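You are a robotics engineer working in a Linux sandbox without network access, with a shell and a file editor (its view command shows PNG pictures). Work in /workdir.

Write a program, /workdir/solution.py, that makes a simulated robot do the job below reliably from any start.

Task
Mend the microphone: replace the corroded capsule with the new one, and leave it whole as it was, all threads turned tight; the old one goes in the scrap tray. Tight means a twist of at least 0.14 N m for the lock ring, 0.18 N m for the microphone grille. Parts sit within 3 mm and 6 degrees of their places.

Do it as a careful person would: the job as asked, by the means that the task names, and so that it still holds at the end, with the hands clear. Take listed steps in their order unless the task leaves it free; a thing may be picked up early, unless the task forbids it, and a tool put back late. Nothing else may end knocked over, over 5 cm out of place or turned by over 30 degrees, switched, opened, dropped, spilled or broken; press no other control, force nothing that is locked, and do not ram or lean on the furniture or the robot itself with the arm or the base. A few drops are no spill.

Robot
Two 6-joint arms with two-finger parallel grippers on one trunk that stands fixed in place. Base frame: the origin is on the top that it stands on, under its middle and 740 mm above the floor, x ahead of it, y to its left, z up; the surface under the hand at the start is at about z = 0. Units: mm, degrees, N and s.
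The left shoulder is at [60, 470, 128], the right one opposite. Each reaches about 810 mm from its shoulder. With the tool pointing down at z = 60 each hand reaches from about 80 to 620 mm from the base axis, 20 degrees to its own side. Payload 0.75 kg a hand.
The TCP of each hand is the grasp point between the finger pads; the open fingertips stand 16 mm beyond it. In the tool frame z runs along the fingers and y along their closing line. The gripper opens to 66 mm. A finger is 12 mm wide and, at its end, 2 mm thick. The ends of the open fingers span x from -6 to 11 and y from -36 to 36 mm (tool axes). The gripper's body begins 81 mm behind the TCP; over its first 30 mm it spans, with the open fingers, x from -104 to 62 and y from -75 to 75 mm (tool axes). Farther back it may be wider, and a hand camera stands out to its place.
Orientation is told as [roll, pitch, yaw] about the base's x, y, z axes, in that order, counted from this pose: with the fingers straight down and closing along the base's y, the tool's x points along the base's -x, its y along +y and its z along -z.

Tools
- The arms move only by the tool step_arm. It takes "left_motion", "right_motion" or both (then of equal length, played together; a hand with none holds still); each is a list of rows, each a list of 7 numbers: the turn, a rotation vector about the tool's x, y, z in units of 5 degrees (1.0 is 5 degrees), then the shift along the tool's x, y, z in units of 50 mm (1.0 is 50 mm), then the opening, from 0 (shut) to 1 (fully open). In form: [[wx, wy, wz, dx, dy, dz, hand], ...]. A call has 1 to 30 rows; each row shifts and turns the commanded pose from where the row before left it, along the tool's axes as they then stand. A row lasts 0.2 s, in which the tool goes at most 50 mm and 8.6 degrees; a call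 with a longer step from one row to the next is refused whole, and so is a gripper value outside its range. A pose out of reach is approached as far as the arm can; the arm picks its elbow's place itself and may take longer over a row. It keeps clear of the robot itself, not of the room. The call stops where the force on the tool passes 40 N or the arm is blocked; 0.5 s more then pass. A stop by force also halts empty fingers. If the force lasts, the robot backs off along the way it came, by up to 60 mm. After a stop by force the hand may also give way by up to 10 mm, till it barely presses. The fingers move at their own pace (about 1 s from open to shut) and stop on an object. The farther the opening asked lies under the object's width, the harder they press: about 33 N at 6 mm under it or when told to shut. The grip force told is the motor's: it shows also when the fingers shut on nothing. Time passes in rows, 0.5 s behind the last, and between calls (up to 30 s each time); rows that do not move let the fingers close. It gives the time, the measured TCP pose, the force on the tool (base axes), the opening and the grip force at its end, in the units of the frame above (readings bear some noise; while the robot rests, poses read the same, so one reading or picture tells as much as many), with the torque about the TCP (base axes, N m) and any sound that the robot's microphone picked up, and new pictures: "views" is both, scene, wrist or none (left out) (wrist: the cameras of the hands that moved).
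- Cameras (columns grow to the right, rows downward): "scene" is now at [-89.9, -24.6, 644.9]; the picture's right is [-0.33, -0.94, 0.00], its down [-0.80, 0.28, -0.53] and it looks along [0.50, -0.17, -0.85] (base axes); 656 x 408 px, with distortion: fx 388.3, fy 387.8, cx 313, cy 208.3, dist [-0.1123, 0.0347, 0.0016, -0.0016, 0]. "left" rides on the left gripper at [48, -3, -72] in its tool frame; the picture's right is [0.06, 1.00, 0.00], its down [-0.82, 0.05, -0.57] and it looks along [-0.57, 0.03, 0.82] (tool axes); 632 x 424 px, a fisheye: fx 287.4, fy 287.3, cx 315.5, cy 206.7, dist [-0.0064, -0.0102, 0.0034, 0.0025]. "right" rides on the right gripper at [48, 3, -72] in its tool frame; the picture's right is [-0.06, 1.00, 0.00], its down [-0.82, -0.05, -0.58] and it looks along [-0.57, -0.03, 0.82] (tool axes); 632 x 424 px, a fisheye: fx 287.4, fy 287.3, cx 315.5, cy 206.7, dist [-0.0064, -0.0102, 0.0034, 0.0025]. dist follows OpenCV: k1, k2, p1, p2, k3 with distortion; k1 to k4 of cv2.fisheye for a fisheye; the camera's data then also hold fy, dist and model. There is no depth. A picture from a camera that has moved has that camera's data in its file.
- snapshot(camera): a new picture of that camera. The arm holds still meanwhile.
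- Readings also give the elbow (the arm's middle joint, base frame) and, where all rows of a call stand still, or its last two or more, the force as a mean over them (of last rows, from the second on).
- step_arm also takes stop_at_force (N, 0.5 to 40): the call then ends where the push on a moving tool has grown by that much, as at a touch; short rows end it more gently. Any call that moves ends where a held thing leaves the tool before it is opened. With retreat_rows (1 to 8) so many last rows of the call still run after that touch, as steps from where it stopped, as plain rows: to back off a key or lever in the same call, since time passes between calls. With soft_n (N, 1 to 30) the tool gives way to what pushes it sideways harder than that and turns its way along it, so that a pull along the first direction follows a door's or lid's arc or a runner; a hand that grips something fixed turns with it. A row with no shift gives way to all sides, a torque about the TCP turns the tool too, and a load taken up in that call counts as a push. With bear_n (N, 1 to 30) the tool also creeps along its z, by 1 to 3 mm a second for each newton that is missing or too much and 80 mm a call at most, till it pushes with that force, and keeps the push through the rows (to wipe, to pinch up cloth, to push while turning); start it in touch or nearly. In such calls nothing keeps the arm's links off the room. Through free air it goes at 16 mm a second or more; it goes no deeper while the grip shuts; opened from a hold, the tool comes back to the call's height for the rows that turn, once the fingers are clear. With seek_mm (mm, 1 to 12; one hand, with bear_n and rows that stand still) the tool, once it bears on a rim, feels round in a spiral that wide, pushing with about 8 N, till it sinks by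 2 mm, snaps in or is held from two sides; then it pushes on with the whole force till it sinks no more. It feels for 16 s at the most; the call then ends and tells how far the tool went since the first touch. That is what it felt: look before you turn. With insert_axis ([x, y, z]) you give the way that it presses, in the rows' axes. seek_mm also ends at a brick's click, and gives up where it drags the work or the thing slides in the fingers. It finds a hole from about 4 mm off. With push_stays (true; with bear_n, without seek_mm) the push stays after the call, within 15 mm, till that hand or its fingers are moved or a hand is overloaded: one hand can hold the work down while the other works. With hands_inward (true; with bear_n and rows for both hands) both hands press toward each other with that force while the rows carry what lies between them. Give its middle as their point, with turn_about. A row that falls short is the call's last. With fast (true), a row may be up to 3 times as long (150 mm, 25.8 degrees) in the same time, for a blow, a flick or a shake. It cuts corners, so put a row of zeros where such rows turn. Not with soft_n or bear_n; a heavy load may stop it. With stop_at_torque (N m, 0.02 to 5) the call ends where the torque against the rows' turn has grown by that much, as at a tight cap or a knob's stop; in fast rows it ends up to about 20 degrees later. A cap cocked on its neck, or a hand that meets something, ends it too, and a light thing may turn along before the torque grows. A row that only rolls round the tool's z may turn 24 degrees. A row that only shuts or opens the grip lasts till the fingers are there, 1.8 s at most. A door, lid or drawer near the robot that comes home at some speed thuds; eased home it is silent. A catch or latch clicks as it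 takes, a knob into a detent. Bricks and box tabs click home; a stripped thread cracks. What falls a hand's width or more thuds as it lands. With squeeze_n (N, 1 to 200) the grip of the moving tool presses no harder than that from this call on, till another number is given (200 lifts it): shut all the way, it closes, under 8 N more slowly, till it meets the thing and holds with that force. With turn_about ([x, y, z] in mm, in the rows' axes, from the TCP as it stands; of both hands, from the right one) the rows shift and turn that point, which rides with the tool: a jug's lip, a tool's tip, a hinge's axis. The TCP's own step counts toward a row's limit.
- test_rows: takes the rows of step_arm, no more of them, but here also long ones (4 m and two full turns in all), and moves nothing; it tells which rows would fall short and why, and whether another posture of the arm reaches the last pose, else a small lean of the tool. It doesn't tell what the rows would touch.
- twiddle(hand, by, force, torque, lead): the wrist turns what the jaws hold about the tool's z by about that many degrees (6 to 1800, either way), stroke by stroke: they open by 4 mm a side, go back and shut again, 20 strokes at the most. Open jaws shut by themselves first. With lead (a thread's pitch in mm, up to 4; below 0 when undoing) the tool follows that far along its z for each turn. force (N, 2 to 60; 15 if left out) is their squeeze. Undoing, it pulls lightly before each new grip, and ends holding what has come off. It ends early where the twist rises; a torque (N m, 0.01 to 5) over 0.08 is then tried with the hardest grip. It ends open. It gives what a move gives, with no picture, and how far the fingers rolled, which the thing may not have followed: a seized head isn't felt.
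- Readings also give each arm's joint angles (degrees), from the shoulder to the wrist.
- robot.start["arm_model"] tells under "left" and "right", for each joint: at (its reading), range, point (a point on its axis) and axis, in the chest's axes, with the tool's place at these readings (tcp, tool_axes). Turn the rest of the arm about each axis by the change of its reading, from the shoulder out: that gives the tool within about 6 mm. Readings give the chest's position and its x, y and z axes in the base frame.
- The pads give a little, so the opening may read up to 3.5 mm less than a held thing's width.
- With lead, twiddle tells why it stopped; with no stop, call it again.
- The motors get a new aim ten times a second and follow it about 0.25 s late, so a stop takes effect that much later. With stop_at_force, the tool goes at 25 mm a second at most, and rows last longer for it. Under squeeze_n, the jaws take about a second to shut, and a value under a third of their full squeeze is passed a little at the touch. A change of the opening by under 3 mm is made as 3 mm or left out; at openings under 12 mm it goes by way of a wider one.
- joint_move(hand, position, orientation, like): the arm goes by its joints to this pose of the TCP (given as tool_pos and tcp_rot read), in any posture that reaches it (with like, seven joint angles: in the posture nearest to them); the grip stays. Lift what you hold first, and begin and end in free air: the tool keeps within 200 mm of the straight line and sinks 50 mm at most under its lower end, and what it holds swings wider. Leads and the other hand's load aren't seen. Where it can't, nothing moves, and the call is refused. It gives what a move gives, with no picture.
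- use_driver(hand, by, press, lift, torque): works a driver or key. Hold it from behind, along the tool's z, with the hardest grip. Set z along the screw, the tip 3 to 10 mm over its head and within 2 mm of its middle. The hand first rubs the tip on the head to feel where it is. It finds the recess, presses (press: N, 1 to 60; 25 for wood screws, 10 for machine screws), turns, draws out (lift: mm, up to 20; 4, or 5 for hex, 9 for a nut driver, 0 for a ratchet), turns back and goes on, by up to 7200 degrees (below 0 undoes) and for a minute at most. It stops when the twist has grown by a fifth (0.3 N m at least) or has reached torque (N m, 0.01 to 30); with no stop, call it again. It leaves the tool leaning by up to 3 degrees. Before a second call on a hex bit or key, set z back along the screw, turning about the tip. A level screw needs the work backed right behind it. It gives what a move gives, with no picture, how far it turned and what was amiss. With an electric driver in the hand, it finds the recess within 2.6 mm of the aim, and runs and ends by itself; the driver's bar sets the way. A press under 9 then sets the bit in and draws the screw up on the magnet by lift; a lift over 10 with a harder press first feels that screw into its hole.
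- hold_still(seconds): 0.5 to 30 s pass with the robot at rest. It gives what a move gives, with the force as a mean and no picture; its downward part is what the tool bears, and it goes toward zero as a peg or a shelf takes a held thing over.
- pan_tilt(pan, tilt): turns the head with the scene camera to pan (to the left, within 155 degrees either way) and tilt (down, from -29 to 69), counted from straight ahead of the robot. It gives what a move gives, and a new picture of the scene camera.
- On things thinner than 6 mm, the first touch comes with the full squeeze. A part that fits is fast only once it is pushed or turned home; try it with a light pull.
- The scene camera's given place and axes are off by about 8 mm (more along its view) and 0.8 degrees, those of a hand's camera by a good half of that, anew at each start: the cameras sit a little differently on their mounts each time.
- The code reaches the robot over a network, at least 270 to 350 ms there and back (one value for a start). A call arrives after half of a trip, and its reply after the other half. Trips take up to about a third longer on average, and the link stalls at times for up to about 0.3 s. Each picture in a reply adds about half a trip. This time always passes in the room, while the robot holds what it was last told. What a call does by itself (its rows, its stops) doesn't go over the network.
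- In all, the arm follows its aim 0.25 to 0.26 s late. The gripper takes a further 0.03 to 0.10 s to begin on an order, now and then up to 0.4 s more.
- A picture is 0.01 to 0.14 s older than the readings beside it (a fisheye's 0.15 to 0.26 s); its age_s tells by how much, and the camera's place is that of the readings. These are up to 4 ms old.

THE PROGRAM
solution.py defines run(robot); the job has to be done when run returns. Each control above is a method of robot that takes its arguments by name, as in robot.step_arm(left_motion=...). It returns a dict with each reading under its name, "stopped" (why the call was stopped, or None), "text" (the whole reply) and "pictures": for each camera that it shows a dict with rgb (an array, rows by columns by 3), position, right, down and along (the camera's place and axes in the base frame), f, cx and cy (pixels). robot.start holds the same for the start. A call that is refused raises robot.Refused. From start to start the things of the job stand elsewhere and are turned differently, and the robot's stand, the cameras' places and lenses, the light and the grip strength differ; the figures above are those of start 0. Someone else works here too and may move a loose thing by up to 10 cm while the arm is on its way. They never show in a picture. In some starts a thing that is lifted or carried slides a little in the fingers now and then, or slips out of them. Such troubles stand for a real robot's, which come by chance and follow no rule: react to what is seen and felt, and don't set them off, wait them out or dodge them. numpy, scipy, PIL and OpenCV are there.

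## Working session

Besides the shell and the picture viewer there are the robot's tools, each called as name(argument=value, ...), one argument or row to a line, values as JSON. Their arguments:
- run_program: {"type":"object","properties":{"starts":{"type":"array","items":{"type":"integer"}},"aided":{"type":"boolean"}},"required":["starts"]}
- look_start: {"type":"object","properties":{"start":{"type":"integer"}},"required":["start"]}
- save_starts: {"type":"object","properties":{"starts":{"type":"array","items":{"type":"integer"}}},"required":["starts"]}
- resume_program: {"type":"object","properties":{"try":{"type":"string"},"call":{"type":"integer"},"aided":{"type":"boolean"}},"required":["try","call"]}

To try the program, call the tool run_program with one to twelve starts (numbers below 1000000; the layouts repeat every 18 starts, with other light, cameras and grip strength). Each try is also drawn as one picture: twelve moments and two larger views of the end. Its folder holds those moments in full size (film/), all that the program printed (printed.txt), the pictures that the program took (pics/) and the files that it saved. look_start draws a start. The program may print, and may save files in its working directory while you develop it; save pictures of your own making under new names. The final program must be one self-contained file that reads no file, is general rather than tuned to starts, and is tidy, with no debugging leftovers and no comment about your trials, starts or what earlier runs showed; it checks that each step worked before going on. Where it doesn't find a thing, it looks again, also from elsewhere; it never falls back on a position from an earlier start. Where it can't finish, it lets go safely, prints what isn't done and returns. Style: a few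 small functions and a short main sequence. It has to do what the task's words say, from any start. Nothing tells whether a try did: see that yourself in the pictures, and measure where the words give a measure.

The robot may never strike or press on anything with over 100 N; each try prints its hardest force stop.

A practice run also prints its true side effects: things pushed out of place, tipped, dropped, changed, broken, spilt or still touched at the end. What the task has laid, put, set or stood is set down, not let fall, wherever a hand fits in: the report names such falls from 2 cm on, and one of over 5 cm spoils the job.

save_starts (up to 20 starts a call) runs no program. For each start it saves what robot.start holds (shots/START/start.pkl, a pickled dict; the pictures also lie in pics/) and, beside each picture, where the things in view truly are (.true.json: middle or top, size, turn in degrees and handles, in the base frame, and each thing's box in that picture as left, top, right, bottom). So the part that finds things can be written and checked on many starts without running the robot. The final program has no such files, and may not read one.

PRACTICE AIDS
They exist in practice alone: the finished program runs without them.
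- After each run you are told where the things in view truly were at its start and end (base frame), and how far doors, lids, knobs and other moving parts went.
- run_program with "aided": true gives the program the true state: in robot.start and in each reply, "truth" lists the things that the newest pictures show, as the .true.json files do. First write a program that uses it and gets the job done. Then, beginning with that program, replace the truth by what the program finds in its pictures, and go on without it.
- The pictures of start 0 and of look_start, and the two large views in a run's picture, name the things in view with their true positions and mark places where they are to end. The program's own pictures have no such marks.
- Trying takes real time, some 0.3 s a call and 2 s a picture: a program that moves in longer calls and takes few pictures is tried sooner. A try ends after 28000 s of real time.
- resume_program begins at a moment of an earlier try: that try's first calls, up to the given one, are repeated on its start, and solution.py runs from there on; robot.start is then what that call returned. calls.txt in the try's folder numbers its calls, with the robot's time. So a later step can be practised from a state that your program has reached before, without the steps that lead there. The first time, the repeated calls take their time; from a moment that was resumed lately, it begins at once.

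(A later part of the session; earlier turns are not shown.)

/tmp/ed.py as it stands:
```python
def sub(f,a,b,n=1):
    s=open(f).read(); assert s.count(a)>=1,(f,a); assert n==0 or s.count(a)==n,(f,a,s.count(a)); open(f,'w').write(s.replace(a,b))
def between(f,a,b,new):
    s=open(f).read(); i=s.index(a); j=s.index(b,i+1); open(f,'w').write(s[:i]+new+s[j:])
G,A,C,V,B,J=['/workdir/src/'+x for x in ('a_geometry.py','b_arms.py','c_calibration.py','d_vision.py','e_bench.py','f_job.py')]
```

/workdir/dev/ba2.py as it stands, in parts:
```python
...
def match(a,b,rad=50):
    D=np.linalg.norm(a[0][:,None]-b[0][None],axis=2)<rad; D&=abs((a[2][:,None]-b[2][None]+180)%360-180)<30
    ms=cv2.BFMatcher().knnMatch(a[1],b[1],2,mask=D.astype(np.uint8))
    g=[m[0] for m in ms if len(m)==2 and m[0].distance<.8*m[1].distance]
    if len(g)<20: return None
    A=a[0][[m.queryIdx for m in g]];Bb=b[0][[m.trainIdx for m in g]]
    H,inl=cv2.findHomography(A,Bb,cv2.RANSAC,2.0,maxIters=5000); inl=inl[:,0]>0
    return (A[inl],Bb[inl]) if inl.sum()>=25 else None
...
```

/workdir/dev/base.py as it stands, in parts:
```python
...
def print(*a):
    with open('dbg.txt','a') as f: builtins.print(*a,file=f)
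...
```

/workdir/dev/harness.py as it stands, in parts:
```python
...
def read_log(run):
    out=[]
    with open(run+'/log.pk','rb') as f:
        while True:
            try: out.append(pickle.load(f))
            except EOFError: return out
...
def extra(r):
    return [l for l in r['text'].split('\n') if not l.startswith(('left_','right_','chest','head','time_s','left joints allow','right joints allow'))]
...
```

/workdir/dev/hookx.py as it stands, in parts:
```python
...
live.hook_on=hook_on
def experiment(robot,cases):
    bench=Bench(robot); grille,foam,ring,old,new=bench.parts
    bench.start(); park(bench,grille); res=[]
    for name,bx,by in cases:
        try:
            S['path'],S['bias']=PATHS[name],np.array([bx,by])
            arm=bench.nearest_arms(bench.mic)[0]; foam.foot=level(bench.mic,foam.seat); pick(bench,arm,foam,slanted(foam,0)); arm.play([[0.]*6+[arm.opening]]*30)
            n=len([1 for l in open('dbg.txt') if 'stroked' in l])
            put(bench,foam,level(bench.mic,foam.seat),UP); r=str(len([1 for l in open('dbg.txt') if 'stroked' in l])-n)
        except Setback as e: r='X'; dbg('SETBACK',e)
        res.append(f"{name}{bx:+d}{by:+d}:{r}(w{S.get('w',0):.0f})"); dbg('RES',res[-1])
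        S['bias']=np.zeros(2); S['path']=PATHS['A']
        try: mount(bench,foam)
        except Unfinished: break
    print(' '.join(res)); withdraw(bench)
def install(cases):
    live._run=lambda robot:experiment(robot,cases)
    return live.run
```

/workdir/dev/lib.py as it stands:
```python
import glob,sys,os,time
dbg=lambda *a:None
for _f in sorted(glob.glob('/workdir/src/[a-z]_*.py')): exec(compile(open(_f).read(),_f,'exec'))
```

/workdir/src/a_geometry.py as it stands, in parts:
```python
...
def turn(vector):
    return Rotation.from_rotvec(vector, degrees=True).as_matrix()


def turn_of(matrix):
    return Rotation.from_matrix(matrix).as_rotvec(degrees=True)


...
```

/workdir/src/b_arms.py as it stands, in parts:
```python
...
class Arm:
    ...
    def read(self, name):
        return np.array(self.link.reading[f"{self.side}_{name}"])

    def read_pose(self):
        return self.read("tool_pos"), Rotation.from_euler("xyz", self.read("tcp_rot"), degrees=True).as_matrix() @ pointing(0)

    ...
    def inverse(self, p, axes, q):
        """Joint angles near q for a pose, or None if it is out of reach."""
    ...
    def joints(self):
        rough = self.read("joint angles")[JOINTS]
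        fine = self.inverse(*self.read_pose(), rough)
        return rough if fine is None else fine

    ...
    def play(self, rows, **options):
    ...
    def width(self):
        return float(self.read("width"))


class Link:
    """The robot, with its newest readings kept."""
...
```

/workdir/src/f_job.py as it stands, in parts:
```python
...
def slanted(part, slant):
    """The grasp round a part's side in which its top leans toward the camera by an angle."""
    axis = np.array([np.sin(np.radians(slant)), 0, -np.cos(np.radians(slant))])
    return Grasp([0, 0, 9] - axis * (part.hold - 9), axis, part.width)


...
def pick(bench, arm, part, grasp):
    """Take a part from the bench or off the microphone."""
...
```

```bash
cd /workdir && cat > /tmp/fw.py <<'EOF'
import glob,re,sys
sys.path.insert(0,'/workdir/dev'); from harness import read_log
for f in sorted(glob.glob('runs/0[3-5]*_start*/dbg.txt')):
    run=f.split('/')[1]
    if int(run[:3])<37 or run[:3]=='051': continue
    L=open(f).read().split('\n'); log=None
    for i,l in enumerate(L):
        if 'hooked' in l:
            c=[x for x in L[:i] if 'closed on foam' in x][-1]; a,b=(int(re.match(r'\[(\d+)\]',x)[1]) for x in (c,l)); side={'l':'left','r':'right'}[l.split()[3]]
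            j=next((k for k in range(i+1,len(L)) if L[k].startswith(('CARRY','END','SETBACK'))),len(L)-1)
            log=log or read_log('runs/'+run)
            print(run,side[0],'XX' if L[j].startswith('SETBACK') else 'ok',sum('stroked' in x for x in L[i:j]),' '.join(f"{log[k][2][side+'_width']:.0f}" for k in range(a,b+1)),'g',' '.join(f"{log[k][2][side+'_grip_force']:.0f}" for k in range(a,b+1)))
EOF
python /tmp/fw.py | cut -c1-120
```

```text
037_start1001 l ok 1 32 29 29 29 29 29 29 29 29 29 29 29 29 29 g 1 3 3 3 2 2 3 3 2 2 2 3 2 2
037_start1002 l ok 1 33 33 33 33 33 33 33 33 33 33 33 33 g 2 1 1 1 2 2 1 1 1 1 1 1
037_start1008 r ok 1 33 33 33 33 33 33 33 33 33 33 g 1 1 0 1 2 1 1 1 1 1
037_start1014 r ok 1 33 33 33 33 33 33 33 33 33 33 33 g 1 1 1 1 1 1 1 1 0 0 5
037_start1015 l ok 1 34 34 34 34 34 34 34 34 34 34 34 g 2 1 1 1 1 1 0 1 1 1 0
037_start1017 r ok 1 32 32 32 32 32 32 32 32 32 g 1 1 1 1 1 1 1 1 1
037_start1019 l ok 1 33 29 29 29 29 29 29 29 29 g 0 2 3 2 3 3 2 2 3
037_start25 l ok 1 33 30 30 30 30 30 30 30 30 30 30 30 g 7 2 2 2 3 2 2 2 2 2 2 3
038_start37 l ok 1 34 34 34 34 34 34 34 34 34 34 33 g 2 1 1 1 1 1 0 1 1 1 1
038_start38 l ok 1 33 29 29 29 29 29 29 29 29 29 29 29 29 29 g 1 2 3 2 2 2 3 2 2 2 2 3 3 2
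038_start40 r ok 1 34 34 34 34 30 30 30 30 30 30 30 g 1 0 1 0 2 2 2 3 2 1 2
038_start41 r ok 1 33 33 33 33 33 33 33 33 33 33 g 1 2 1 1 1 1 2 1 1 1
038_start46 l ok 1 32 32 32 32 32 32 32 32 32 33 33 g 1 1 1 0 0 1 0 1 1 4 3
038_start52 l ok 1 35 35 35 35 35 35 35 31 31 g 1 1 0 1 1 1 0 3 2
040_start2000 l ok 1 30 28 28 28 28 28 28 28 28 28 28 28 g 7 2 3 3 3 3 2 4 2 3 3 2
045_start2003 r ok 1 33 33 33 33 33 33 33 33 33 33 33 g 1 1 1 1 2 1 2 1 2 1 0
045_start2004 r ok 0 33 33 33 33 33 33 33 33 33 33 33 32 32 g 2 1 1 1 1 1 0 1 2 2 1 1 1
045_start2007 l ok 1 31 31 31 31 31 31 31 31 32 31 g 1 2 1 1 1 1 1 1 2 2
050_start2010 l ok 1 30 31 31 31 31 31 31 31 31 g 2 2 3 2 2 3 2 3 3
050_start2011 r ok 1 33 33 33 33 33 33 33 33 33 33 33 33 33 33 33 33 33 33 g 1 0 1 1 1 2 0 1 1 1 1 1 1 1 1 0 1 1
050_start2012 r ok 1 33 32 32 32 32 32 32 32 32 32 g 5 2 2 2 2 2 2 2 2 3
050_start2013 r ok 1 33 33 33 33 33 33 33 33 33 33 g 1 1 2 2 1 1 1 1 1 1
050_start2014 l ok 1 33 31 31 31 31 31 31 31 31 g 1 1 1 2 1 2 1 2 2
050_start2015 r ok 1 33 33 33 33 33 33 33 33 33 33 33 33 33 34 g 1 1 1 1 1 1 1 1 2 1 1 1 1 1
050_start2016 r XX 1 34 29 29 29 29 29 29 29 29 29 g 0 2 2 3 2 2 3 3 2 3
050_start2016 l ok 1 34 28 28 29 29 29 29 28 28 g 1 3 4 3 3 3 3 3 2
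050_start2017 l XX 1 34 28 29 29 29 29 29 29 29 29 29 29 29 29 29 g 1 1 3 3 3 3 2 3 3 3 3 2 3 2 3
050_start2017 r XX 0 34 30 30 30 30 30 30 30 30 30 31 g 0 2 2 2 1 1 1 2 1 1 2
050_start2017 l ok 1 34 34 34 34 34 34 34 34 34 34 34 g 3 3 3 3 4 3 3 3 3 3 3
```

```bash
cd /workdir && python - <<'EOF'
exec(open('/tmp/ed.py').read())
f='/workdir/dev/hookx.py'
sub(f,"pick(bench,arm,foam,slanted(foam,0)); arm.play([[0.]*6+[arm.opening]]*30)","pick(bench,arm,foam,slanted(foam,0)); squash(arm)")
sub(f,"def experiment(","""def squash(arm):
    for n in (2,3,4,5,6):
        if arm.width()<29.6: break
        arm.play([[0.]*6+[0.]]*4,squeeze_n=n)
    arm.play([[0.]*6+[0.]]*2,squeeze_n=1); dbg('squashed',n,arm.width())
def experiment(""")
EOF
cat > solution.py <<'EOF'
import sys; sys.path.insert(0,'/workdir/dev')
import hookx
run=hookx.install([('A',-4,0),('B',-4,0),('A',4,0),('B',4,0),('A',0,2),('B',0,2),('A',-6,0),('B',-6,0),('B',6,0)])
EOF
```

```text
(no output)
```

run_program(
  starts=[2016,2010],
  aided=true,
)

```text
start 2016: the program ran to its end; ended at 1084 s after 610 calls; force stops 0; side effects: none; picture: runs/052_start2016/film.png
truly, at the start (base frame, mm): desk microphone middle [275.0, -6.0, 60.0], turned -74.0 degrees; new capsule middle [91.0, 113.0, 18.0], turned -179.0 degrees; microphone grille middle [275.0, -6.0, 134.0], turned -74.0 degrees; scrap tray top [227.0, -196.0, 4.0], turned -104.0 degrees; scrap tray middle [227.0, -196.0, 15.0], turned -104.0 degrees; microphone leaflet middle [497.0, -13.0, 133.0], turned -95.0 degrees; microphone board middle [235.0, 220.0, 11.0], turned -90.0 degrees; teal t-shirt middle [472.0, -352.0, 44.0], its own corners (two of the hem, then the upper outer ends) [[378.0, -360.0, 4.0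], [482.0, -334.0, 2.0], [391.0, -481.0, 12.0], [403.0, -293.0, 1.0]], the middle of its top edge [582.0, -384.0, 4.0], 12% lying open; blue plug middle [399.0, 296.0, 15.0], turned 49.0 degrees; blue plug middle [437.0, 296.0, 15.0], turned 42.0 degrees; red plug middle [471.0, 296.0, 15.0], turned 42.0 degrees; red plug middle [509.0, 296.0, 15.0], turned 76.0 degrees; blue patch lead middle [418.0, 393.0, 11.0]; orange plug middle [543.0, 296.0, 15.0], turned 54.0 degrees
truly, at the end (base frame, mm): desk microphone middle [272.0, -6.0, 60.0], turned -71.0 degrees; new capsule middle [91.0, 113.0, 18.0], turned -179.0 degrees; foam sock middle [271.0, -6.0, 141.0], turned -172.0 degrees; lock ring middle [272.0, -6.0, 119.0], turned -71.0 degrees; microphone grille middle [152.0, -84.0, 34.0], turned -27.0 degrees; scrap tray top [227.0, -196.0, 4.0], turned -104.0 degrees; microphone board middle [235.0, 220.0, 11.0], turned -90.0 degrees; blue plug middle [399.0, 296.0, 15.0], turned 49.0 degrees; blue patch lead middle [418.0, 393.0, 11.0]; blue plug middle [437.0, 296.0, 15.0], turned 42.0 degrees; red plug middle [471.0, 296.0, 15.0], turned 42.0 degrees; teal t-shirt middle [472.0, -352.0, 44.0], its own corners (two of the hem, then the upper outer ends) [[378.0, -360.0, 4.0], [482.0, -334.0, 2.0], [391.0, -481.0, 12.0], [403.0, -293.0, 1.0]], the middle of its top edge [582.0, -384.0, 4.0], 12% lying open; red patch lead middle [490.0, 392.0, 11.0]; short lead board middle [490.0, 360.0, 5.0], turned -90.0 degrees; red plug middle [509.0, 296.0, 15.0], turned 76.0 degrees; scrap tray middle [227.0, -196.0, 15.0], turned -104.0 degrees
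A-4+0:1(w35) B-4+0:1(w33) A+4+0:1(w34) B+4+0:1(w34) A+0+2:1(w34) B+0+2:1(w34) A-6+0:X(w33) B-6+0:X(w33) B+6+0:X(w33)

start 2010: the program ran to its end; ended at 780 s after 443 calls; force stops 0; side effects: none; picture: runs/052_start2010/film.png
truly, at the start (base frame, mm): desk microphone middle [180.0, 2.0, 60.0], turned -73.0 degrees; new capsule middle [141.0, 154.0, 12.0], turned 63.0 degrees; microphone grille middle [180.0, 2.0, 134.0], turned -73.0 degrees; scrap tray top [266.0, -177.0, 4.0], turned -75.0 degrees; microphone board middle [285.0, 220.0, 11.0], turned -90.0 degrees; scrap tray middle [266.0, -177.0, 15.0], turned -75.0 degrees; blue plug middle [449.0, 296.0, 15.0], turned 49.0 degrees; microphone leaflet middle [552.0, 1.0, 133.0], turned -93.0 degrees; blue plug middle [487.0, 296.0, 15.0], turned 42.0 degrees; red plug middle [521.0, 296.0, 15.0], turned 42.0 degrees; red plug middle [559.0, 296.0, 15.0], turned 76.0 degrees; blue patch lead middle [468.0, 393.0, 11.0]; orange plug middle [593.0, 296.0, 15.0], turned 54.0 degrees; short lead board middle [540.0, 360.0, 5.0], turned -90.0 degrees; red patch lead middle [540.0, 392.0, 11.0]; teal t-shirt middle [522.0, -352.0, 44.0], its own corners (two of the hem, then the upper outer ends) [[428.0, -360.0, 4.0], [532.0, -334.0, 2.0], [441.0, -481.0, 12.0], [453.0, -293.0, 1.0]], the middle of its top edge [632.0, -384.0, 4.0], 12% lying open
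truly, at the end (base frame, mm): desk microphone middle [180.0, 2.0, 60.0], turned -73.0 degrees; new capsule middle [141.0, 154.0, 12.0], turned 63.0 degrees; foam sock middle [181.0, 2.0, 141.0], turned -59.0 degrees; lock ring middle [180.0, 2.0, 119.0], turned -73.0 degrees; microphone grille middle [287.0, 158.0, 43.0], turned -5.0 degrees; scrap tray top [266.0, -177.0, 4.0], turned -75.0 degrees; microphone board middle [285.0, 220.0, 11.0], turned -90.0 degrees; scrap tray middle [266.0, -177.0, 15.0], turned -75.0 degrees; blue plug middle [449.0, 296.0, 15.0], turned 49.0 degrees; blue patch lead middle [468.0, 393.0, 11.0]; blue plug middle [487.0, 296.0, 15.0], turned 42.0 degrees; teal t-shirt middle [522.0, -352.0, 44.0], its own corners (two of the hem, then the upper outer ends) [[428.0, -360.0, 4.0], [532.0, -334.0, 2.0], [441.0, -481.0, 12.0], [453.0, -293.0, 1.0]], the middle of its top edge [632.0, -384.0, 4.0], 12% lying open; red plug middle [521.0, 296.0, 15.0], turned 42.0 degrees; red patch lead middle [540.0, 392.0, 11.0]; short lead board middle [540.0, 360.0, 5.0], turned -90.0 degrees; red plug middle [559.0, 296.0, 15.0], turned 76.0 degrees
A-4+0:1(w34) B-4+0:1(w35) A+4+0:1(w35) B+4+0:1(w36) A+0+2:1(w30) B+0+2:1(w34) A-6+0:1(w34) B-6+0:1(w33) B+6+0:0(w34)
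```

```bash
cd /workdir && grep -E "squashed|RES|SETBACK|hooked" runs/052_start2016/dbg.txt | sed -E 's/ Tz=[^ ]*//' | cut -c1-120 | tail -32; python - <<'EOF'
import sys; sys.path.insert(0,'/workdir/dev')
from harness import *
log=read_log('runs/052_start2016')
k=[i for i,e in enumerate(log) if e[1].get('squeeze_n')==2][1]
for i in range(k-4,k+12): print(i,{a:(b if not isinstance(b,list) else (len(b),round(b[-1][6],2))) for a,b in log[i][1].items()},log[i][2]['right_width'],log[i][2]['right_grip_force'],extra(log[i][2]))
EOF
```

```text
squashed 6 34.1
[139] hooked t=266 r p=[270.7  -0.4 164.9] tw=4 F=[-4.6 -8.5 -2.3] w=33.2 g=0.4  
RES B-4+0:1(w33)
squashed 6 33.8
[179] hooked t=331 r p=[267.3  -8.4 163.5] tw=4 F=[-3.1 -8.5 -2.8] w=33.5 g=2.6  
RES A+4+0:1(w34)
squashed 6 34.1
[216] hooked t=398 r p=[268.   -7.  163.4] tw=4 F=[-4.5 -7.5 -2.2] w=34.1 g=3.4  
RES B+4+0:1(w34)
squashed 6 34.1
[252] hooked t=465 r p=[267.9  -3.2 164.4] tw=4 F=[-3.6 -8.8 -2.1] w=34.1 g=3.2  
RES A+0+2:1(w34)
squashed 6 34.1
[289] hooked t=531 r p=[267.9  -3.5 165.7] tw=4 F=[-3.5 -9.6 -2.1] w=34.1 g=3.0  
RES B+0+2:1(w34)
squashed 6 33.8
[324] hooked t=594 r p=[270.3   1.1 163. ] tw=4 F=[-4.6 -7.6 -2.3] w=33.2 g=1.3  
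SETBACK the foam sock isn't on the microphone
RES A-6+0:X(w33)
[426] hooked t=797 l p=[266.5  -4.5 160.8] tw=5 F=[-3.2  7.1 -2. ] w=33.2 g=3.5  
SETBACK the hand met something on its way to the foam sock
RES B-6+0:X(w33)
SETBACK the hand met something on its way to the foam sock
SETBACK the hand met something on its way to the foam sock
SETBACK the hand met something on its way to the foam sock
[505] hooked t=922 l p=[267.1  -4.1 160.2] tw=4 F=[-2.9  7.2 -1.7] w=33.2 g=2.1  
SETBACK the hand met something on its way to the foam sock
RES B+6+0:X(w33)
SETBACK the hand met something on its way to the foam sock
SETBACK the hand met something on its way to the foam sock
SETBACK the hand met something on its way to the foam sock
[591] hooked t=1050 l p=[267.5  -4.1 158.6] tw=4 F=[-2.1  6.8 -2.6] w=33.2 g=3.4  
122 {'right_motion': (3, 0.8)} 52.7 0.1 []
123 {'right_motion': (1, 0.0), 'squeeze_n': 1} 34.1 1.5 []
124 {'right_motion': (2, 0.0)} 34.1 1.7 []
125 {'right_motion': (1, 0.0)} 34.1 1.6 []
126 {'right_motion': (4, 0.0), 'squeeze_n': 2} 34.1 1.7 []
127 {'right_motion': (4, 0.0), 'squeeze_n': 3} 34.1 2.9 []
128 {'right_motion': (4, 0.0), 'squeeze_n': 4} 34.1 1.9 []
129 {'right_motion': (4, 0.0), 'squeeze_n': 5} 33.8 4.9 []
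130 {'right_motion': (4, 0.0), 'squeeze_n': 6} 33.8 4.8 []
131 {'right_motion': (2, 0.0), 'squeeze_n': 1} 34.1 3.6 []
132 {'right_motion': (2, 0.0)} 34.1 2.7 []
133 {'right_motion': (1, 0.0), 'views': 'wrist'} 34.1 3.1 []
134 {'right_motion': (3, 0.0)} 34.1 2.7 []
135 {'right_motion': (1, 0.0)} 34.1 2.5 []
136 {'right_motion': (1, 0.0)} 34.1 3.2 []
137 {'right_motion': (8, 0.0)} 34.1 2.7 []
```

```bash
cd /workdir && n=$(grep -n "hand met" runs/052_start2016/dbg.txt | head -1 | cut -d: -f1); sed -n "$((n-10)),$((n+40))p" runs/052_start2016/dbg.txt | grep -vE "rest |REST|mounted foam sock (8|16)|blob|fixtures| r p=" | sed -E 's/ (N|G|O|R)\[[^ ]*//g; s/ Tz=[^ ]*//' | cut -c1-150
```

```text
   in hand foam sock 0.48 shift [-3.54  0.28 -0.93] pitch -14.8 ('true-tcp', array([ 4.97, -4.  , -6.02]), 1)
   mic [268.92  -5.96] moved [0.92 2.04] 0.82
[426] hooked t=797 l p=[266.5  -4.5 160.8] tw=5 F=[-3.2  7.1 -2. ] w=33.2 g=3.5  
[437] stroked t=816 l p=[269.6  -4.7 152.1] tw=90 F=[  3.6 -10.4   2.4] w=32.9 g=0.3  
      [441] 492_left M[272,-6,60]-71 F[271,-6,141]-175
   mic [268.58  -5.83] moved [-0.34  0.12] 0.77
   mounted foam sock 0 likeness 0.81 edges 0.94 [-0.36  0.96 -0.91]
      [444] 495_right M[272,-6,60]-71 F[271,-6,141]-175
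   mic [268.29  -5.57] moved [-0.3   0.27] 0.87
   mounted foam sock 0 likeness 0.96 edges 0.88 [-1.14  0.21  0.34]
SETBACK the hand met something on its way to the foam sock
RES B-6+0:X(w33)
CARRY foam sock right 0 [268.29  -5.57 126.  ] [0. 0. 1.] -> [268.29  -5.57 126.  ] [0. 0. 1.]
      [455] 506_right M[272,-6,60]-71 F[271,-6,141]-175
   mic [268.34  -4.68] moved [0.06 0.89] 0.83
   mounted foam sock 0 likeness 0.95 edges 0.95 [-1.24  0.24  0.21]
SETBACK the hand met something on its way to the foam sock
[462] setback t=859 l p=[226.7 332.1 259.1] tw=-34 F=[ 1.3 -1.3  0.8] w=65.7 g=0.0  
CARRY foam sock right -15 [268.34  -4.68 126.  ] [0. 0. 1.] -> [268.34  -4.68 126.  ] [0. 0. 1.]
      [466] 518_right M[272,-6,60]-71 F[271,-6,141]-175
   mic [268.22  -5.63] moved [-0.12 -0.95] 0.87
   mounted foam sock 0 likeness 0.97 edges 0.85 [-1.21  0.22  0.24]
SETBACK the hand met something on its way to the foam sock
[473] setback t=874 l p=[226.5 332.6 259.2] tw=-34 F=[ 1.2 -2.5  0. ] w=65.7 g=0.1  
CARRY foam sock right -15 [268.22  -5.63 126.  ] [0. 0. 1.] -> [268.22  -5.63 126.  ] [0. 0. 1.]
      [477] 529_right M[272,-6,60]-71 F[271,-6,141]-175
   mic [268.12  -4.93] moved [-0.1  0.7] 0.87
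   mounted foam sock 0 likeness 0.95 edges 0.86 [-0.93  0.18  0.45]
SETBACK the hand met something on its way to the foam sock
[484] setback t=888 l p=[226.3 332.9 259.4] tw=-34 F=[ 0.4 -1.2 -0.4] w=65.7 g=0.0  
CARRY foam sock left -15 [268.12  -4.93 126.  ] [0. 0. 1.] -> [268.12  -4.93 126.  ] [0. 0. 1.]
      [489] 542_left M[272,-6,60]-71 F[271,-6,141]-175
   mic [268.91  -5.82] moved [ 0.79 -0.89] 0.82
   mounted foam sock 0 likeness 0.97 edges 0.94 [-0.2  -0.11 -1.23]
[493] closed on foam sock t=906 l p=[267.6  -2.7 147.5] tw=5 F=[-1.7  3.1 -0.5] w=33.2 g=2.4  
      [499] 552_left M[272,-6,60]-71 F[244,42,208]-174/1
   in hand foam sock 0.76 shift [-0.12  0.32  0.3 ] pitch -2.9 ('true-tcp', array([ 4.02, -2.18, -6.32]), 1)
   mic [268.64  -5.97] moved [-0.26 -0.15] 0.82
[505] hooked t=922 l p=[267.1  -4.1 160.2] tw=4 F=[-2.9  7.2 -1.7] w=33.2 g=2.1  
[516] stroked t=943 l p=[269.2  -5.8 150.1] tw=90 F=[ 1.4 -1.1  1.3] w=33.5 g=3.2  
      [520] 574_left M[272,-6,60]-71 F[271,-6,141]-173
   mic [268.69  -5.8 ] moved [0.05 0.17] 0.76
   mounted foam sock 0 likeness 0.82 edges 0.98 [-0.08  0.19 -0.76]
      [523] 577_right M[272,-6,60]-71 F[271,-6,141]-173
   mic [268.15  -5.22] moved [-0.55  0.58] 0.73
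   mounted foam sock 0 likeness 0.97 edges 0.88 [-0.65  0.11 -0.06]
SETBACK the hand met something on its way to the foam sock
RES B+6+0:X(w33)
```

```bash
cd /workdir && python - <<'EOF'
import sys; sys.path.insert(0,'/workdir/dev')
from harness import *
log=read_log('runs/052_start2016')
for i in list(range(441,463)):
    k,r=log[i][1:]; s='right'
    rows=k.get('right_motion')
    print(i,(len(rows),np.round(np.sum(rows,0)[3:6]*50,1),round(rows[-1][6],2)) if rows else 'L',r[s+'_tool_pos'],r[s+'_wrist_force'],r[s+'_width'],r['stopped'] or '')
for i in list(range(116,124)):
    k,r=log[i][1:]; s='right'
    rows=k.get('right_motion')
    print(i,(len(rows),np.round(np.sum(rows,0)[3:6]*50,1),round(rows[-1][6],2)) if rows else 'L',r[s+'_tool_pos'],r[s+'_wrist_force'],r[s+'_width'],r['stopped'] or '')
EOF
```

```text
441 L [230.1, -333.9, 263.4] [1.1, -0.3, 1.0] 66.0 
442 (9, array([-320. ,   77.4,   49.1]), 0.8) [252.7, -153.8, 235.4] [-0.2, -2.7, 1.3] 51.1 
443 (2, array([-0.2, 25.9,  7.1]), 0.8) [251.7, -153.0, 234.9] [-0.8, -0.7, 0.4] 51.1 
444 (1, array([0., 0., 0.]), 0.8) [251.8, -152.9, 234.7] [-2.7, -3.2, -2.6] 50.8 
445 (2, array([-2.9,  0.9, 38.9]), 0.8) [257.1, -147.8, 210.6] [2.4, -1.5, 16.2] 50.8 
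446 (1, array([ 0. , -0.9,  0. ]), 0.8) [257.5, -147.7, 210.0] [0.4, -1.7, 14.4] 50.8 
447 (1, array([-0. ,  0.2,  0. ]), 0.8) [256.7, -148.6, 209.5] [-0.2, -3.6, 12.6] 53.9 
448 (1, array([-0. ,  0.2, -0. ]), 0.8) [256.7, -148.7, 209.2] [-0.2, -5.5, 10.9] 51.1 
449 (1, array([ 0. , -0.4,  0. ]), 0.8) [257.0, -148.9, 208.8] [0.4, -3.4, 13.0] 53.3 
450 (1, array([-0. ,  0.4, -0. ]), 0.8) [256.8, -149.2, 208.6] [0.0, -4.4, 11.7] 53.9 
451 (3, array([  1.1,   0.3, -16.4]), 0.8) [253.0, -153.3, 212.3] [-2.1, -5.0, -0.7] 51.1 
452 L [250.3, -150.8, 212.3] [0.4, -0.6, 1.3] 51.1 
453 (1, array([  1.7,   0.2, -22.5]), 0.8) [249.1, -152.6, 231.6] [-1.3, -1.3, -3.1] 52.7 
454 (1, array([-0. ,  0.2, -0. ]), 0.8) [249.2, -151.8, 232.1] [0.9, 0.9, -1.2] 53.9 
455 (1, array([0., 0., 0.]), 0.8) [249.2, -152.0, 232.3] [-0.3, -1.3, -2.6] 51.1 
456 (2, array([-3.5, -0.2, 38.9]), 0.8) [251.8, -148.8, 198.3] [0.5, 1.1, 2.6] 51.8 
457 (1, array([-0. ,  0.1, -0. ]), 0.8) [251.7, -148.8, 198.0] [0.0, 0.8, 1.8] 53.9 
458 (1, array([-0.,  0.,  0.]), 0.8) [251.5, -148.7, 197.8] [-1.0, -1.2, 0.6] 53.0 
459 (1, array([ 0. , -0.4, -0. ]), 0.8) [251.5, -148.8, 197.6] [0.3, 0.1, 1.3] 53.0 
460 (1, array([-0. ,  0.3, -0. ]), 0.8) [251.5, -148.8, 197.5] [-0.6, 0.2, 2.0] 53.0 
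461 (1, array([-0.,  0.,  0.]), 0.8) [251.5, -148.8, 197.4] [0.6, -0.1, 1.4] 53.0 
462 (1, array([ 0.3,  0. , -4.3]), 0.8) [250.8, -149.9, 197.9] [-1.3, -2.4, -1.6] 53.0 
116 (1, array([0., 0., 0.]), 1.0) [270.9, -6.7, 223.2] [-3.5, -8.1, -4.1] 65.7 
117 (11, array([ 0.3, -0.9,  4.2]), 0.8) [270.6, -5.1, 218.6] [0.6, 1.6, 2.8] 52.7 
118 (1, array([0., 0., 0.]), 0.8) [270.7, -5.2, 218.4] [0.1, 1.1, 2.1] 52.7 
119 (2, array([ 3.1, -0.8, 35.3]), 0.8) [270.6, -6.5, 171.3] [5.3, 11.1, 2.5] 52.7 
120 (1, array([-1.7, -0.5, -8.7]), 0.8) [271.6, -6.2, 179.3] [0.1, -0.4, -2.9] 52.7 
121 (3, array([ 1.3,  0.8, 18. ]), 0.8) [271.4, -6.8, 162.0] [5.3, 11.2, 2.3] 52.7 
122 (3, array([-0.8,  0.1, 19.5]), 0.8) [271.3, -6.0, 150.2] [2.4, 5.8, 2.1] 52.7 
123 (1, array([0., 0., 0.]), 0.0) [270.8, -7.1, 150.5] [-3.0, -5.0, 0.7] 34.1 
```

```bash
cd /workdir && cat > /tmp/txt.py <<'EOF'
import sys,re,glob,collections; sys.path.insert(0,'/workdir/dev')
from harness import *
log=read_log('runs/052_start2016')
for i in (442,443,445,453): print(i,log[i][2]['stopped'],extra(log[i][2]))
c=collections.defaultdict(list)
for run in sorted(glob.glob('runs/0[345]*_start*')):
    if int(run[5:8])<35 or not os.path.exists(run+'/log.pk'): continue
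    for i,e in enumerate(read_log(run)):
        if 'text' in e[2] and i:
            for l in extra(e[2]):
                c[re.sub(r'[-\d.]+','#',l).replace('left','S').replace('right','S')[:150]].append(run[5:]+':'+str(i))
for k,v in sorted(c.items(),key=lambda kv:-len(kv[1]))[:25]: print(len(v),k,v[:3])
EOF
python /tmp/txt.py
```

```text
442 None ['right hand out of reach, approached as far as the arm can: row 6 (row 6: the arm would meet the other arm; short by 37.0 mm and 0.0 degrees)']
443 None ['right hand out of reach, approached as far as the arm can: row 1 (row 1: the arm would meet the other arm; short by 12.0 mm and 1.0 degrees)']
445 None []
453 None []
290 stops so far: #, the hardest at # N ['049_start2006:836', '049_start2006:837', '049_start2006:838']
64 heard: thud ['035_start18:90', '035_start18:156', '035_start18:251']
58 stopped in row # (S hand): the torque grew by the amount asked; the commanded pose is now the measured one ['035_start18:477', '035_start20:341', '035_start20:657']
20 stopped in row # (S hand): the held thing S the tool; the commanded pose is now the measured one ['035_start20:494', '035_start30:92', '035_start30:322']
7 S hand out of reach, approached as far as the arm can: row # (row #: the arm would meet the robot's body; short by # mm and # degrees) ['035_start26:232', '035_start26:236', '035_start26:237']
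4 S hand out of reach, approached as far as the arm can: row # (row #: the arm can't take that pose from this posture; short by # mm and # degrees) ['038_start40:474', '050_start2011:311', '050_start2011:491']
3 S hand out of reach, approached as far as the arm can: row # (row #: the arm would meet the other arm; short by # mm and # degrees) ['052_start2016:442', '052_start2016:443', '052_start2016:521']
2 S hand out of reach, approached as far as the arm can: row # (row #: joint # at its end (# is at the shoulder); short by # mm and # degrees) ['038_start45:486', '038_start45:490']
2 S hand out of reach, approached as far as the arm can: row # (row #: the arm is stretched; short by # mm and # degrees) ['045_start2009:302', '045_start2009:303']
1 stopped in row # (S hand): the force on the tool passed its limit at # N (the readings are from after the stop); the commanded pose is now the measure ['049_start2006:836']
```

```bash
cd /workdir && cat > /tmp/txt.py <<'EOF'
import sys,re,glob,collections; sys.path.insert(0,'/workdir/dev')
from harness import *
for run,ns in (('050_start2011',(311,491)),('038_start40',(474,)),('035_start26',(232,236,237)),('045_start2009',(302,)),('038_start45',(486,))):
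    log=read_log('runs/'+run)
    for n in ns:
        k,r=log[n][1:]; s='left' if 'left_motion' in k else 'right'; rows=k[s+'_motion']
        print(run,n,len(rows),np.round(np.sum(rows,0)[:6]*[5,5,5,50,50,50]),r[s+'_joint angles'],r[s+'_tool_pos'],[x[52:] for x in extra(r)])
print([k for k in r if k not in ('text','pictures')])
EOF
python /tmp/txt.py; grep -B6 -A12 "^\[30[0-9]\]" runs/050_start2011/dbg.txt | sed -E 's/ (N|G|O|F)\[[^ ]*//g; s/ Tz=[^ ]*//' | cut -c1-150 | tail -22
```

```text
050_start2011 311 1 [0. 0. 0. 0. 0. 0.] [74.8, 24.1, 0.0, 75.1, -0.5, 80.9, 19.8] [185.5, -14.3, 130.1] ["m can: row 1 (row 1: the arm can't take that pose from this posture; short by 0.0 mm and 3.0 degrees)"]
050_start2011 491 1 [0. 0. 0. 0. 0. 0.] [74.6, 23.7, 0.0, 75.6, 0.2, 80.5, 33.0] [184.7, -14.7, 130.6] ["m can: row 1 (row 1: the arm can't take that pose from this posture; short by 0.0 mm and 3.0 degrees)"]
038_start40 474 1 [0. 0. 0. 0. 0. 0.] [81.0, 3.4, 0.0, 126.2, 1.3, 49.2, 11.1] [105.3, -160.7, 33.2] ["m can: row 1 (row 1: the arm can't take that pose from this posture; short by 0.0 mm and 3.0 degrees)"]
035_start26 232 23 [  -1.    1. -180.   -1.   -0.    6.] [112.7, 1.0, 0.0, 92.6, 0.1, 86.1, 12.9] [-81.7, 133.5, 208.0] [" can: row 10 (row 10: the arm would meet the robot's body; short by 0.0 mm and 5.0 degrees)"]
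035_start26 236 10 [ -2.   0. -21. 160. 328. -52.] [108.7, 6.8, 0.0, 83.4, 1.4, 89.6, -88.0] [-71.4, 96.9, 218.1] [" can: row 2 (row 2: the arm would meet the robot's body; short by 36.0 mm and 2.0 degrees)"]
035_start26 237 2 [ 1.  3. -3. 28. -2.  4.] [108.7, 6.9, 0.0, 83.3, 1.2, 89.6, -88.0] [-70.7, 96.6, 218.1] [" can: row 1 (row 1: the arm would meet the robot's body; short by 13.0 mm and 2.0 degrees)"]
045_start2009 302 8 [  -1.    2.  -30. -137.  283.   17.] [120.4, 49.6, 0.0, 16.2, -3.7, 114.3, -75.6] [-203.0, -2.0, 200.2] [' can: row 5 (row 5: the arm is stretched; short by 18.0 mm and 2.0 degrees)']
038_start45 486 20 [  -6.    0.   69. -379.  236. -111.] [175.3, 14.1, 0.0, 74.4, -3.2, 89.6, -120.6] [-375.0, 423.0, 212.9] [' can: row 20 (row 20: joint 1 at its end (1 is at the shoulder); short by 4.0 mm and 0.0 degrees)']
['stopped', 'time_s', 'left_tool_pos', 'left_tcp_rot', 'left_wrist_force', 'left_ft_torque', 'left_width', 'left_grip_force', 'left_joint angles', 'left_elbow', 'left hand out of reach, approached as far as the arm can', 'right_tool_pos', 'right_tcp_rot', 'right_wrist_force', 'right_ft_torque', 'right_width', 'right_grip_force', 'right_joint angles', 'right_elbow', "left joints allow a turn about the tool's z of", 'chest position', 'chest axes', 'head pan, tilt', 'truth']
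[297] closed on lock ring t=524 r p=[180.9 -11.7 131.6] tw=153 F=[ 0.2 -0.9  0.8] w=35.4 g=8.8  
[299] wound 1085 t=530 r p=[181.3 -11.3 131. ] tw=-8 F=[-1.  -3.6 -0.1] w=35.4 g=9.0 stopped in row 22 (right hand): the torque grew by the amoun 
      [302] 344_right M[183,-13,60]-50 R[183,-13,119]-51
   mic [181.56 -11.01] moved [0.19 0.61] 0.72
[303] closed on lock ring t=535 r p=[181.3 -11.3 130.8] tw=-7 F=[-0.1  2.3  3.6] w=35.1 g=22.6  
[305] tighten 0.09 t=538 r p=[181.3 -11.3 130.8] tw=-7 F=[-1.1 -3.4  0.2] w=35.1 g=22.5  
[306] tighten 0.22 t=538 r p=[181.4 -11.2 130.8] tw=-9 F=[1.2 3.  2.9] w=35.1 g=23.2  
[307] tighten 0.26 t=540 r p=[181.4 -11.4 130.8] tw=-12 F=[-0.8 -4.7 -0.1] w=35.1 g=22.3  
[308] tighten 0.23 t=541 r p=[181.4 -11.4 130.8] tw=-15 F=[1.2 3.4 1.3] w=35.1 g=22.0  
[309] tighten 0.23 t=542 r p=[181.4 -11.4 130.8] tw=-18 F=[1.9 2.4 0.5] w=35.1 g=22.2  
[310] tighten 0.46 t=543 r p=[181.5 -11.5 130.8] tw=-20 F=[2.5 6.3 2.6] w=35.1 g=22.4  
      [313] 356_right M[183,-13,60]-50 R[183,-13,119]-59
   mic [181.21 -11.05] moved [-0.34 -0.04] 0.87
   mounted lock ring 0 likeness 0.95 edges 0.65 [ 0.01 -0.   -0.09]
CARRY foam sock right 0 [ 299.94 -239.55    0.  ] [0. 0. 1.] -> [181.21 -11.05 126.  ] [0. 0. 1.]
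      [317] 360_right M[183,-13,60]-50 R[183,-13,119]-59
   part foam sock score 1.82 flipped 1.11 [ 299.75 -239.91    0.  ] [0. 0. 1.] moved [-0.19 -0.37]
[334] closed on foam sock t=575 r p=[ 306.4 -233.5   30.4] tw=3 F=[-0.5 -0.1 -0.1] w=33.3 g=0.6  
      [338] 382_right M[183,-13,60]-50 R[183,-13,119]-59
   in hand foam sock 0.93 shift [-1.    0.26  3.9 ] pitch 4.4 ('true-tcp', array([ -0.91, -10.85, -14.13]), 0)
   mic [181.34 -11.04] moved [0.13 0.01] 0.74
[351] hooked t=598 r p=[184.2  -0.8 169. ] tw=-0 F=[-2.1 -8.7 -2.6] w=33.3 g=1.0  
```

```bash
cd /workdir && cat > /tmp/aim.py <<'EOF'
import sys; sys.path.insert(0,'/workdir/dev')
from off import *
def trace(run,side,a,b):
    log=read_log('runs/'+run)
    class Rb: start=fat(log[0][2])
    link=Link(Rb); arm=Arm(link,side); p,R=arm.read_pose()
    for i,(n,k,r) in enumerate(log[1:b],1):
        link.reading=r
        for row in k.get(side+'_motion',[]):
            p=p+R@np.array(row[3:6])*50; R=R@turn(np.array(row[:3])*5)
        if r['stopped'] and side+'_motion' in k: p,R=arm.read_pose()
        if i>=a and side+'_motion' in k:
            q,Q=arm.read_pose(); qa=arm.inverse(p,R,arm.joints())
            print(i,len(k[side+'_motion']),np.round(np.sum(k[side+'_motion'],0)[:6]*[5,5,5,50,50,50]),'aim-read',(p-q).round(1),turn_of(R@Q.T).round(1),'dq',(qa-arm.joints()).round(1) if qa is not None else None,'STOP' if r['stopped'] else '','SHORT' if 'out of reach' in r['text'] else '')
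if __name__=='__main__': trace(sys.argv[1],sys.argv[2],int(sys.argv[3]),int(sys.argv[4]))
EOF
python /tmp/aim.py 050_start2011 right 298 340 | cut -c1-150
```

```text
298 1 [-0. -0. -0. -2.  1.  4.] aim-read [-0.4 -0.8  0.7] [-0.   0.4 -0.2] dq [-0.1 -0.1  0.   0.4  0.2  0.1]  
299 30 [  0.   0. 236.   0.   0.   2.] aim-read [0. 0. 0.] [0. 0. 0.] dq [0. 0. 0. 0. 0. 0.] STOP 
300 1 [0. 0. 0. 0. 0. 0.] aim-read [-0.1 -0.5  0. ] [-0.1  0.  -1.6] dq [-0.  -0.   0.   0.   0.1  1.6]  
301 1 [0. 0. 0. 0. 0. 0.] aim-read [-0.1 -0.5  0.1] [-0.1  0.  -1.6] dq [-0.  -0.   0.   0.   0.1  1.6]  
302 1 [0. 0. 0. 0. 0. 0.] aim-read [-0.1 -0.4  0.2] [-0.1  0.  -1.6] dq [-0.  -0.  -0.   0.   0.1  1.6]  
303 1 [0. 0. 0. 0. 0. 0.] aim-read [0.  0.  0.2] [ 0.  -0.  -1.5] dq [-0.   0.  -0.   0.   0.1  1.5]  
304 1 [-0.  0. -1.  1. -0. -0.] aim-read [-0.3 -0.8  0.6] [-0.   0.4 -0.2] dq [-0.1 -0.1  0.   0.4  0.2  0. ]  
305 1 [0. 0. 3. 0. 0. 0.] aim-read [-0.3 -0.8  0.6] [-0.   0.4 -2.5] dq [-0.1 -0.1  0.   0.4  0.2  2.3]  
306 1 [0. 0. 3. 0. 0. 0.] aim-read [-0.4 -0.9  0.6] [ 0.   0.4 -3.6] dq [-0.1 -0.1  0.1  0.4  0.1  3.4]  
307 1 [0. 0. 3. 0. 0. 0.] aim-read [-0.4 -0.7  0.6] [ 0.   0.4 -3.8] dq [-0.1 -0.1  0.1  0.4  0.1  3.7]  
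308 1 [0. 0. 3. 0. 0. 0.] aim-read [-0.4 -0.7  0.6] [ 0.1  0.3 -3.6] dq [-0.1 -0.1  0.1  0.4  0.1  3.5]  
309 1 [0. 0. 3. 0. 0. 0.] aim-read [-0.4 -0.7  0.6] [ 0.1  0.3 -3.9] dq [-0.1 -0.2  0.1  0.4  0.1  3.8]  
310 1 [0. 0. 3. 0. 0. 0.] aim-read [-0.5 -0.6  0.6] [ 0.   0.4 -5.1] dq [-0.1 -0.1  0.   0.4  0.2  5. ]  
311 1 [0. 0. 0. 0. 0. 0.] aim-read [-0.6 -1.1  0.7] [-0.1  0.4 -5.1] dq [-0.1 -0.1  0.1  0.4  0.3  4.9]  SHORT
312 4 [ -0.  -1.  -5.  -1.  -0. -80.] aim-read [ 0.1 -1.4 11.2] [ 1.2 -0.1 -5.1] dq [-0.2 -1.1 -0.4  0.2  0.4  5. ]  
313 1 [0. 0. 0. 0. 0. 0.] aim-read [ 0.  -1.2 10.6] [ 1.2 -0.1 -5.1] dq [-0.1 -1.1 -0.4  0.2  0.3  5. ]  
314 1 [ 0.  1. -2. -1.  0.  2.] aim-read [ 0.5 -0.1  0.4] [ 0.3  0.2 -4.6] dq [-0.2 -0.2  0.2  0.3 -0.2  4.5]  
315 7 [   0.    0.   17.  102. -237.    4.] aim-read [-21.1 -13.4   3. ] [-0.3 -0.2 -4.9] dq [ 1.  -4.6  4.6 -0.3  0.   5.8]  
316 5 [  0.   2.  -1.  15.   5. 118.] aim-read [-23.6 -11.4  -5.1] [-1.   0.4 -4.9] dq [ 1.6 -3.2  5.1 -0.4 -0.8  6.6]  
317 1 [0. 0. 0. 0. 0. 0.] aim-read [-23.3 -11.2  -4. ] [-0.9  0.3 -4.9] dq [ 1.6 -3.3  5.  -0.4 -0.7  6.7]  
318 2 [ 0. -1. -1. -2.  3. 38.] aim-read [-22.7 -11.7  -5.6] [-0.8  0.2 -4.9] dq [ 1.6 -2.9  5.2 -0.5 -1.5  6.7]  
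319 1 [ 0. -2. -0. -3.  0. -6.] aim-read [-21.2 -11.1   1.2] [-0.  -0.3 -5.1] dq [ 1.4 -4.   4.9 -0.4 -1.1  6.7]  
320 1 [-0.  1.  0.  2. -1.  0.] aim-read [-21.9 -13.    1.2] [-0.2  0.2 -5.3] dq [ 1.1 -4.   4.9 -0.1 -0.6  6.5]  
321 1 [-0.  0.  0.  0. -1.  0.] aim-read [-21.6 -13.4   1.2] [-0.3  0.4 -5.5] dq [ 0.9 -3.9  4.9  0.  -0.4  6.5]  
322 1 [-0.  0.  0.  0. -0.  0.] aim-read [-21.3 -13.    1.2] [-0.6 -0.1 -5.2] dq [ 1.3 -3.9  4.9 -0.6 -0.6  6.8]  
323 1 [ 0. -0. -1. -1.  0. -0.] aim-read [-20.8 -11.    1. ] [-0.3 -0.6 -4.9] dq [ 1.5 -3.9  4.9 -0.8 -1.1  6.9]  
324 3 [ 0.  1. -0.  1.  1. 17.] aim-read [-21.9 -13.7  -5.4] [-0.9  0.6 -5.2] dq [ 1.1 -2.8  5.  -0.3 -1.1  6.5]  
325 2 [-0.  0.  1.  0. -1. 15.] aim-read [-21.5 -14.7  -5.9] [-0.9  0.7 -5.5] dq [ 0.9 -2.6  5.1 -0.2 -1.3  6.6]  
326 1 [ 0. -1.  0. -2. -1. -6.] aim-read [-19.1 -13.5   0.3] [-0.1 -0.2 -5.3] dq [ 0.8 -3.7  5.1 -0.4 -1.4  6.4]  
327 1 [ 0. -0. -0. -1. -1. -0.] aim-read [-19.3 -13.5   0.5] [-0.1 -0.2 -5.4] dq [ 0.9 -3.7  5.1 -0.5 -1.3  6.6]  
328 1 [-0.  0.  0.  1.  0. -0.] aim-read [-20.1 -13.6   0.8] [-0.3  0.  -5.4] dq [ 0.9 -3.7  4.9 -0.4 -1.   6.6]  
329 1 [ 0.  0.  0.  1. -0.  1.] aim-read [-20.2 -13.5   0.3] [-0.4  0.1 -5.4] dq [ 0.9 -3.5  4.9 -0.4 -0.9  6.6]  
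330 1 [-0. -0.  0. -1.  0.  0.] aim-read [-19.9 -12.6  -0.2] [-0.3 -0.1 -5.5] dq [ 1.1 -3.5  4.9 -0.5 -1.2  6.9]  
331 1 [ 0. -0. -0. -0.  0.  0.] aim-read [-20.  -12.3  -0.2] [-0.5 -0.1 -5.2] dq [ 1.2 -3.4  4.8 -0.7 -1.1  6.9]  
332 1 [ 0.  0. -0.  1.  0.  1.] aim-read [-21.2 -12.9  -1.2] [-0.8  0.1 -5. ] dq [ 1.3 -3.2  4.8 -0.7 -0.9  6.7]  
333 1 [-0. -0.  0. -1.  1. -1.] aim-read [-20.7 -12.1  -0.4] [-0.5  0.  -5. ] dq [ 1.3 -3.4  4.8 -0.5 -1.   6.6]  
334 1 [0. 0. 0. 0. 0. 0.] aim-read [-20.5 -12.2  -0.5] [-0.5 -0.1 -5.1] dq [ 1.3 -3.3  4.8 -0.7 -1.1  6.8]  
335 8 [   0.   -2.   -3.  -16.   -4. -181.] aim-read [-16.5  -9.5   8.2] [ 0.1 -0.5 -5.1] dq [ 1.2 -3.8  2.6 -0.6  0.8  6.3]  
336 7 [  -0.    2.  -26. -118.  221.  -19.] aim-read [ 2.3  4.6 -0. ] [-0.1  0.2 -4.9] dq [-0.2  1.4 -2.2  0.1  1.   4.7]  
337 1 [ -1.  -0.   1. -12.  -6.   5.] aim-read [2.7 2.3 0.4] [ 0.1  0.6 -5.3] dq [-0.5  0.9 -1.4  0.6  0.7  4.9]  
338 1 [0. 0. 0. 0. 0. 0.] aim-read [2.6 1.9 0.1] [ 0.1  0.6 -5.3] dq [-0.5  0.7 -1.2  0.6  0.5  4.9]  
339 3 [ -0. -19.   0.  13.  -1.  31.] aim-read [ 0.4 -2.1  4.5] [ 0.9  0.2 -5.2] dq [ 0.5 -0.9  0.5 -1.7 -0.2  6.3]  
```

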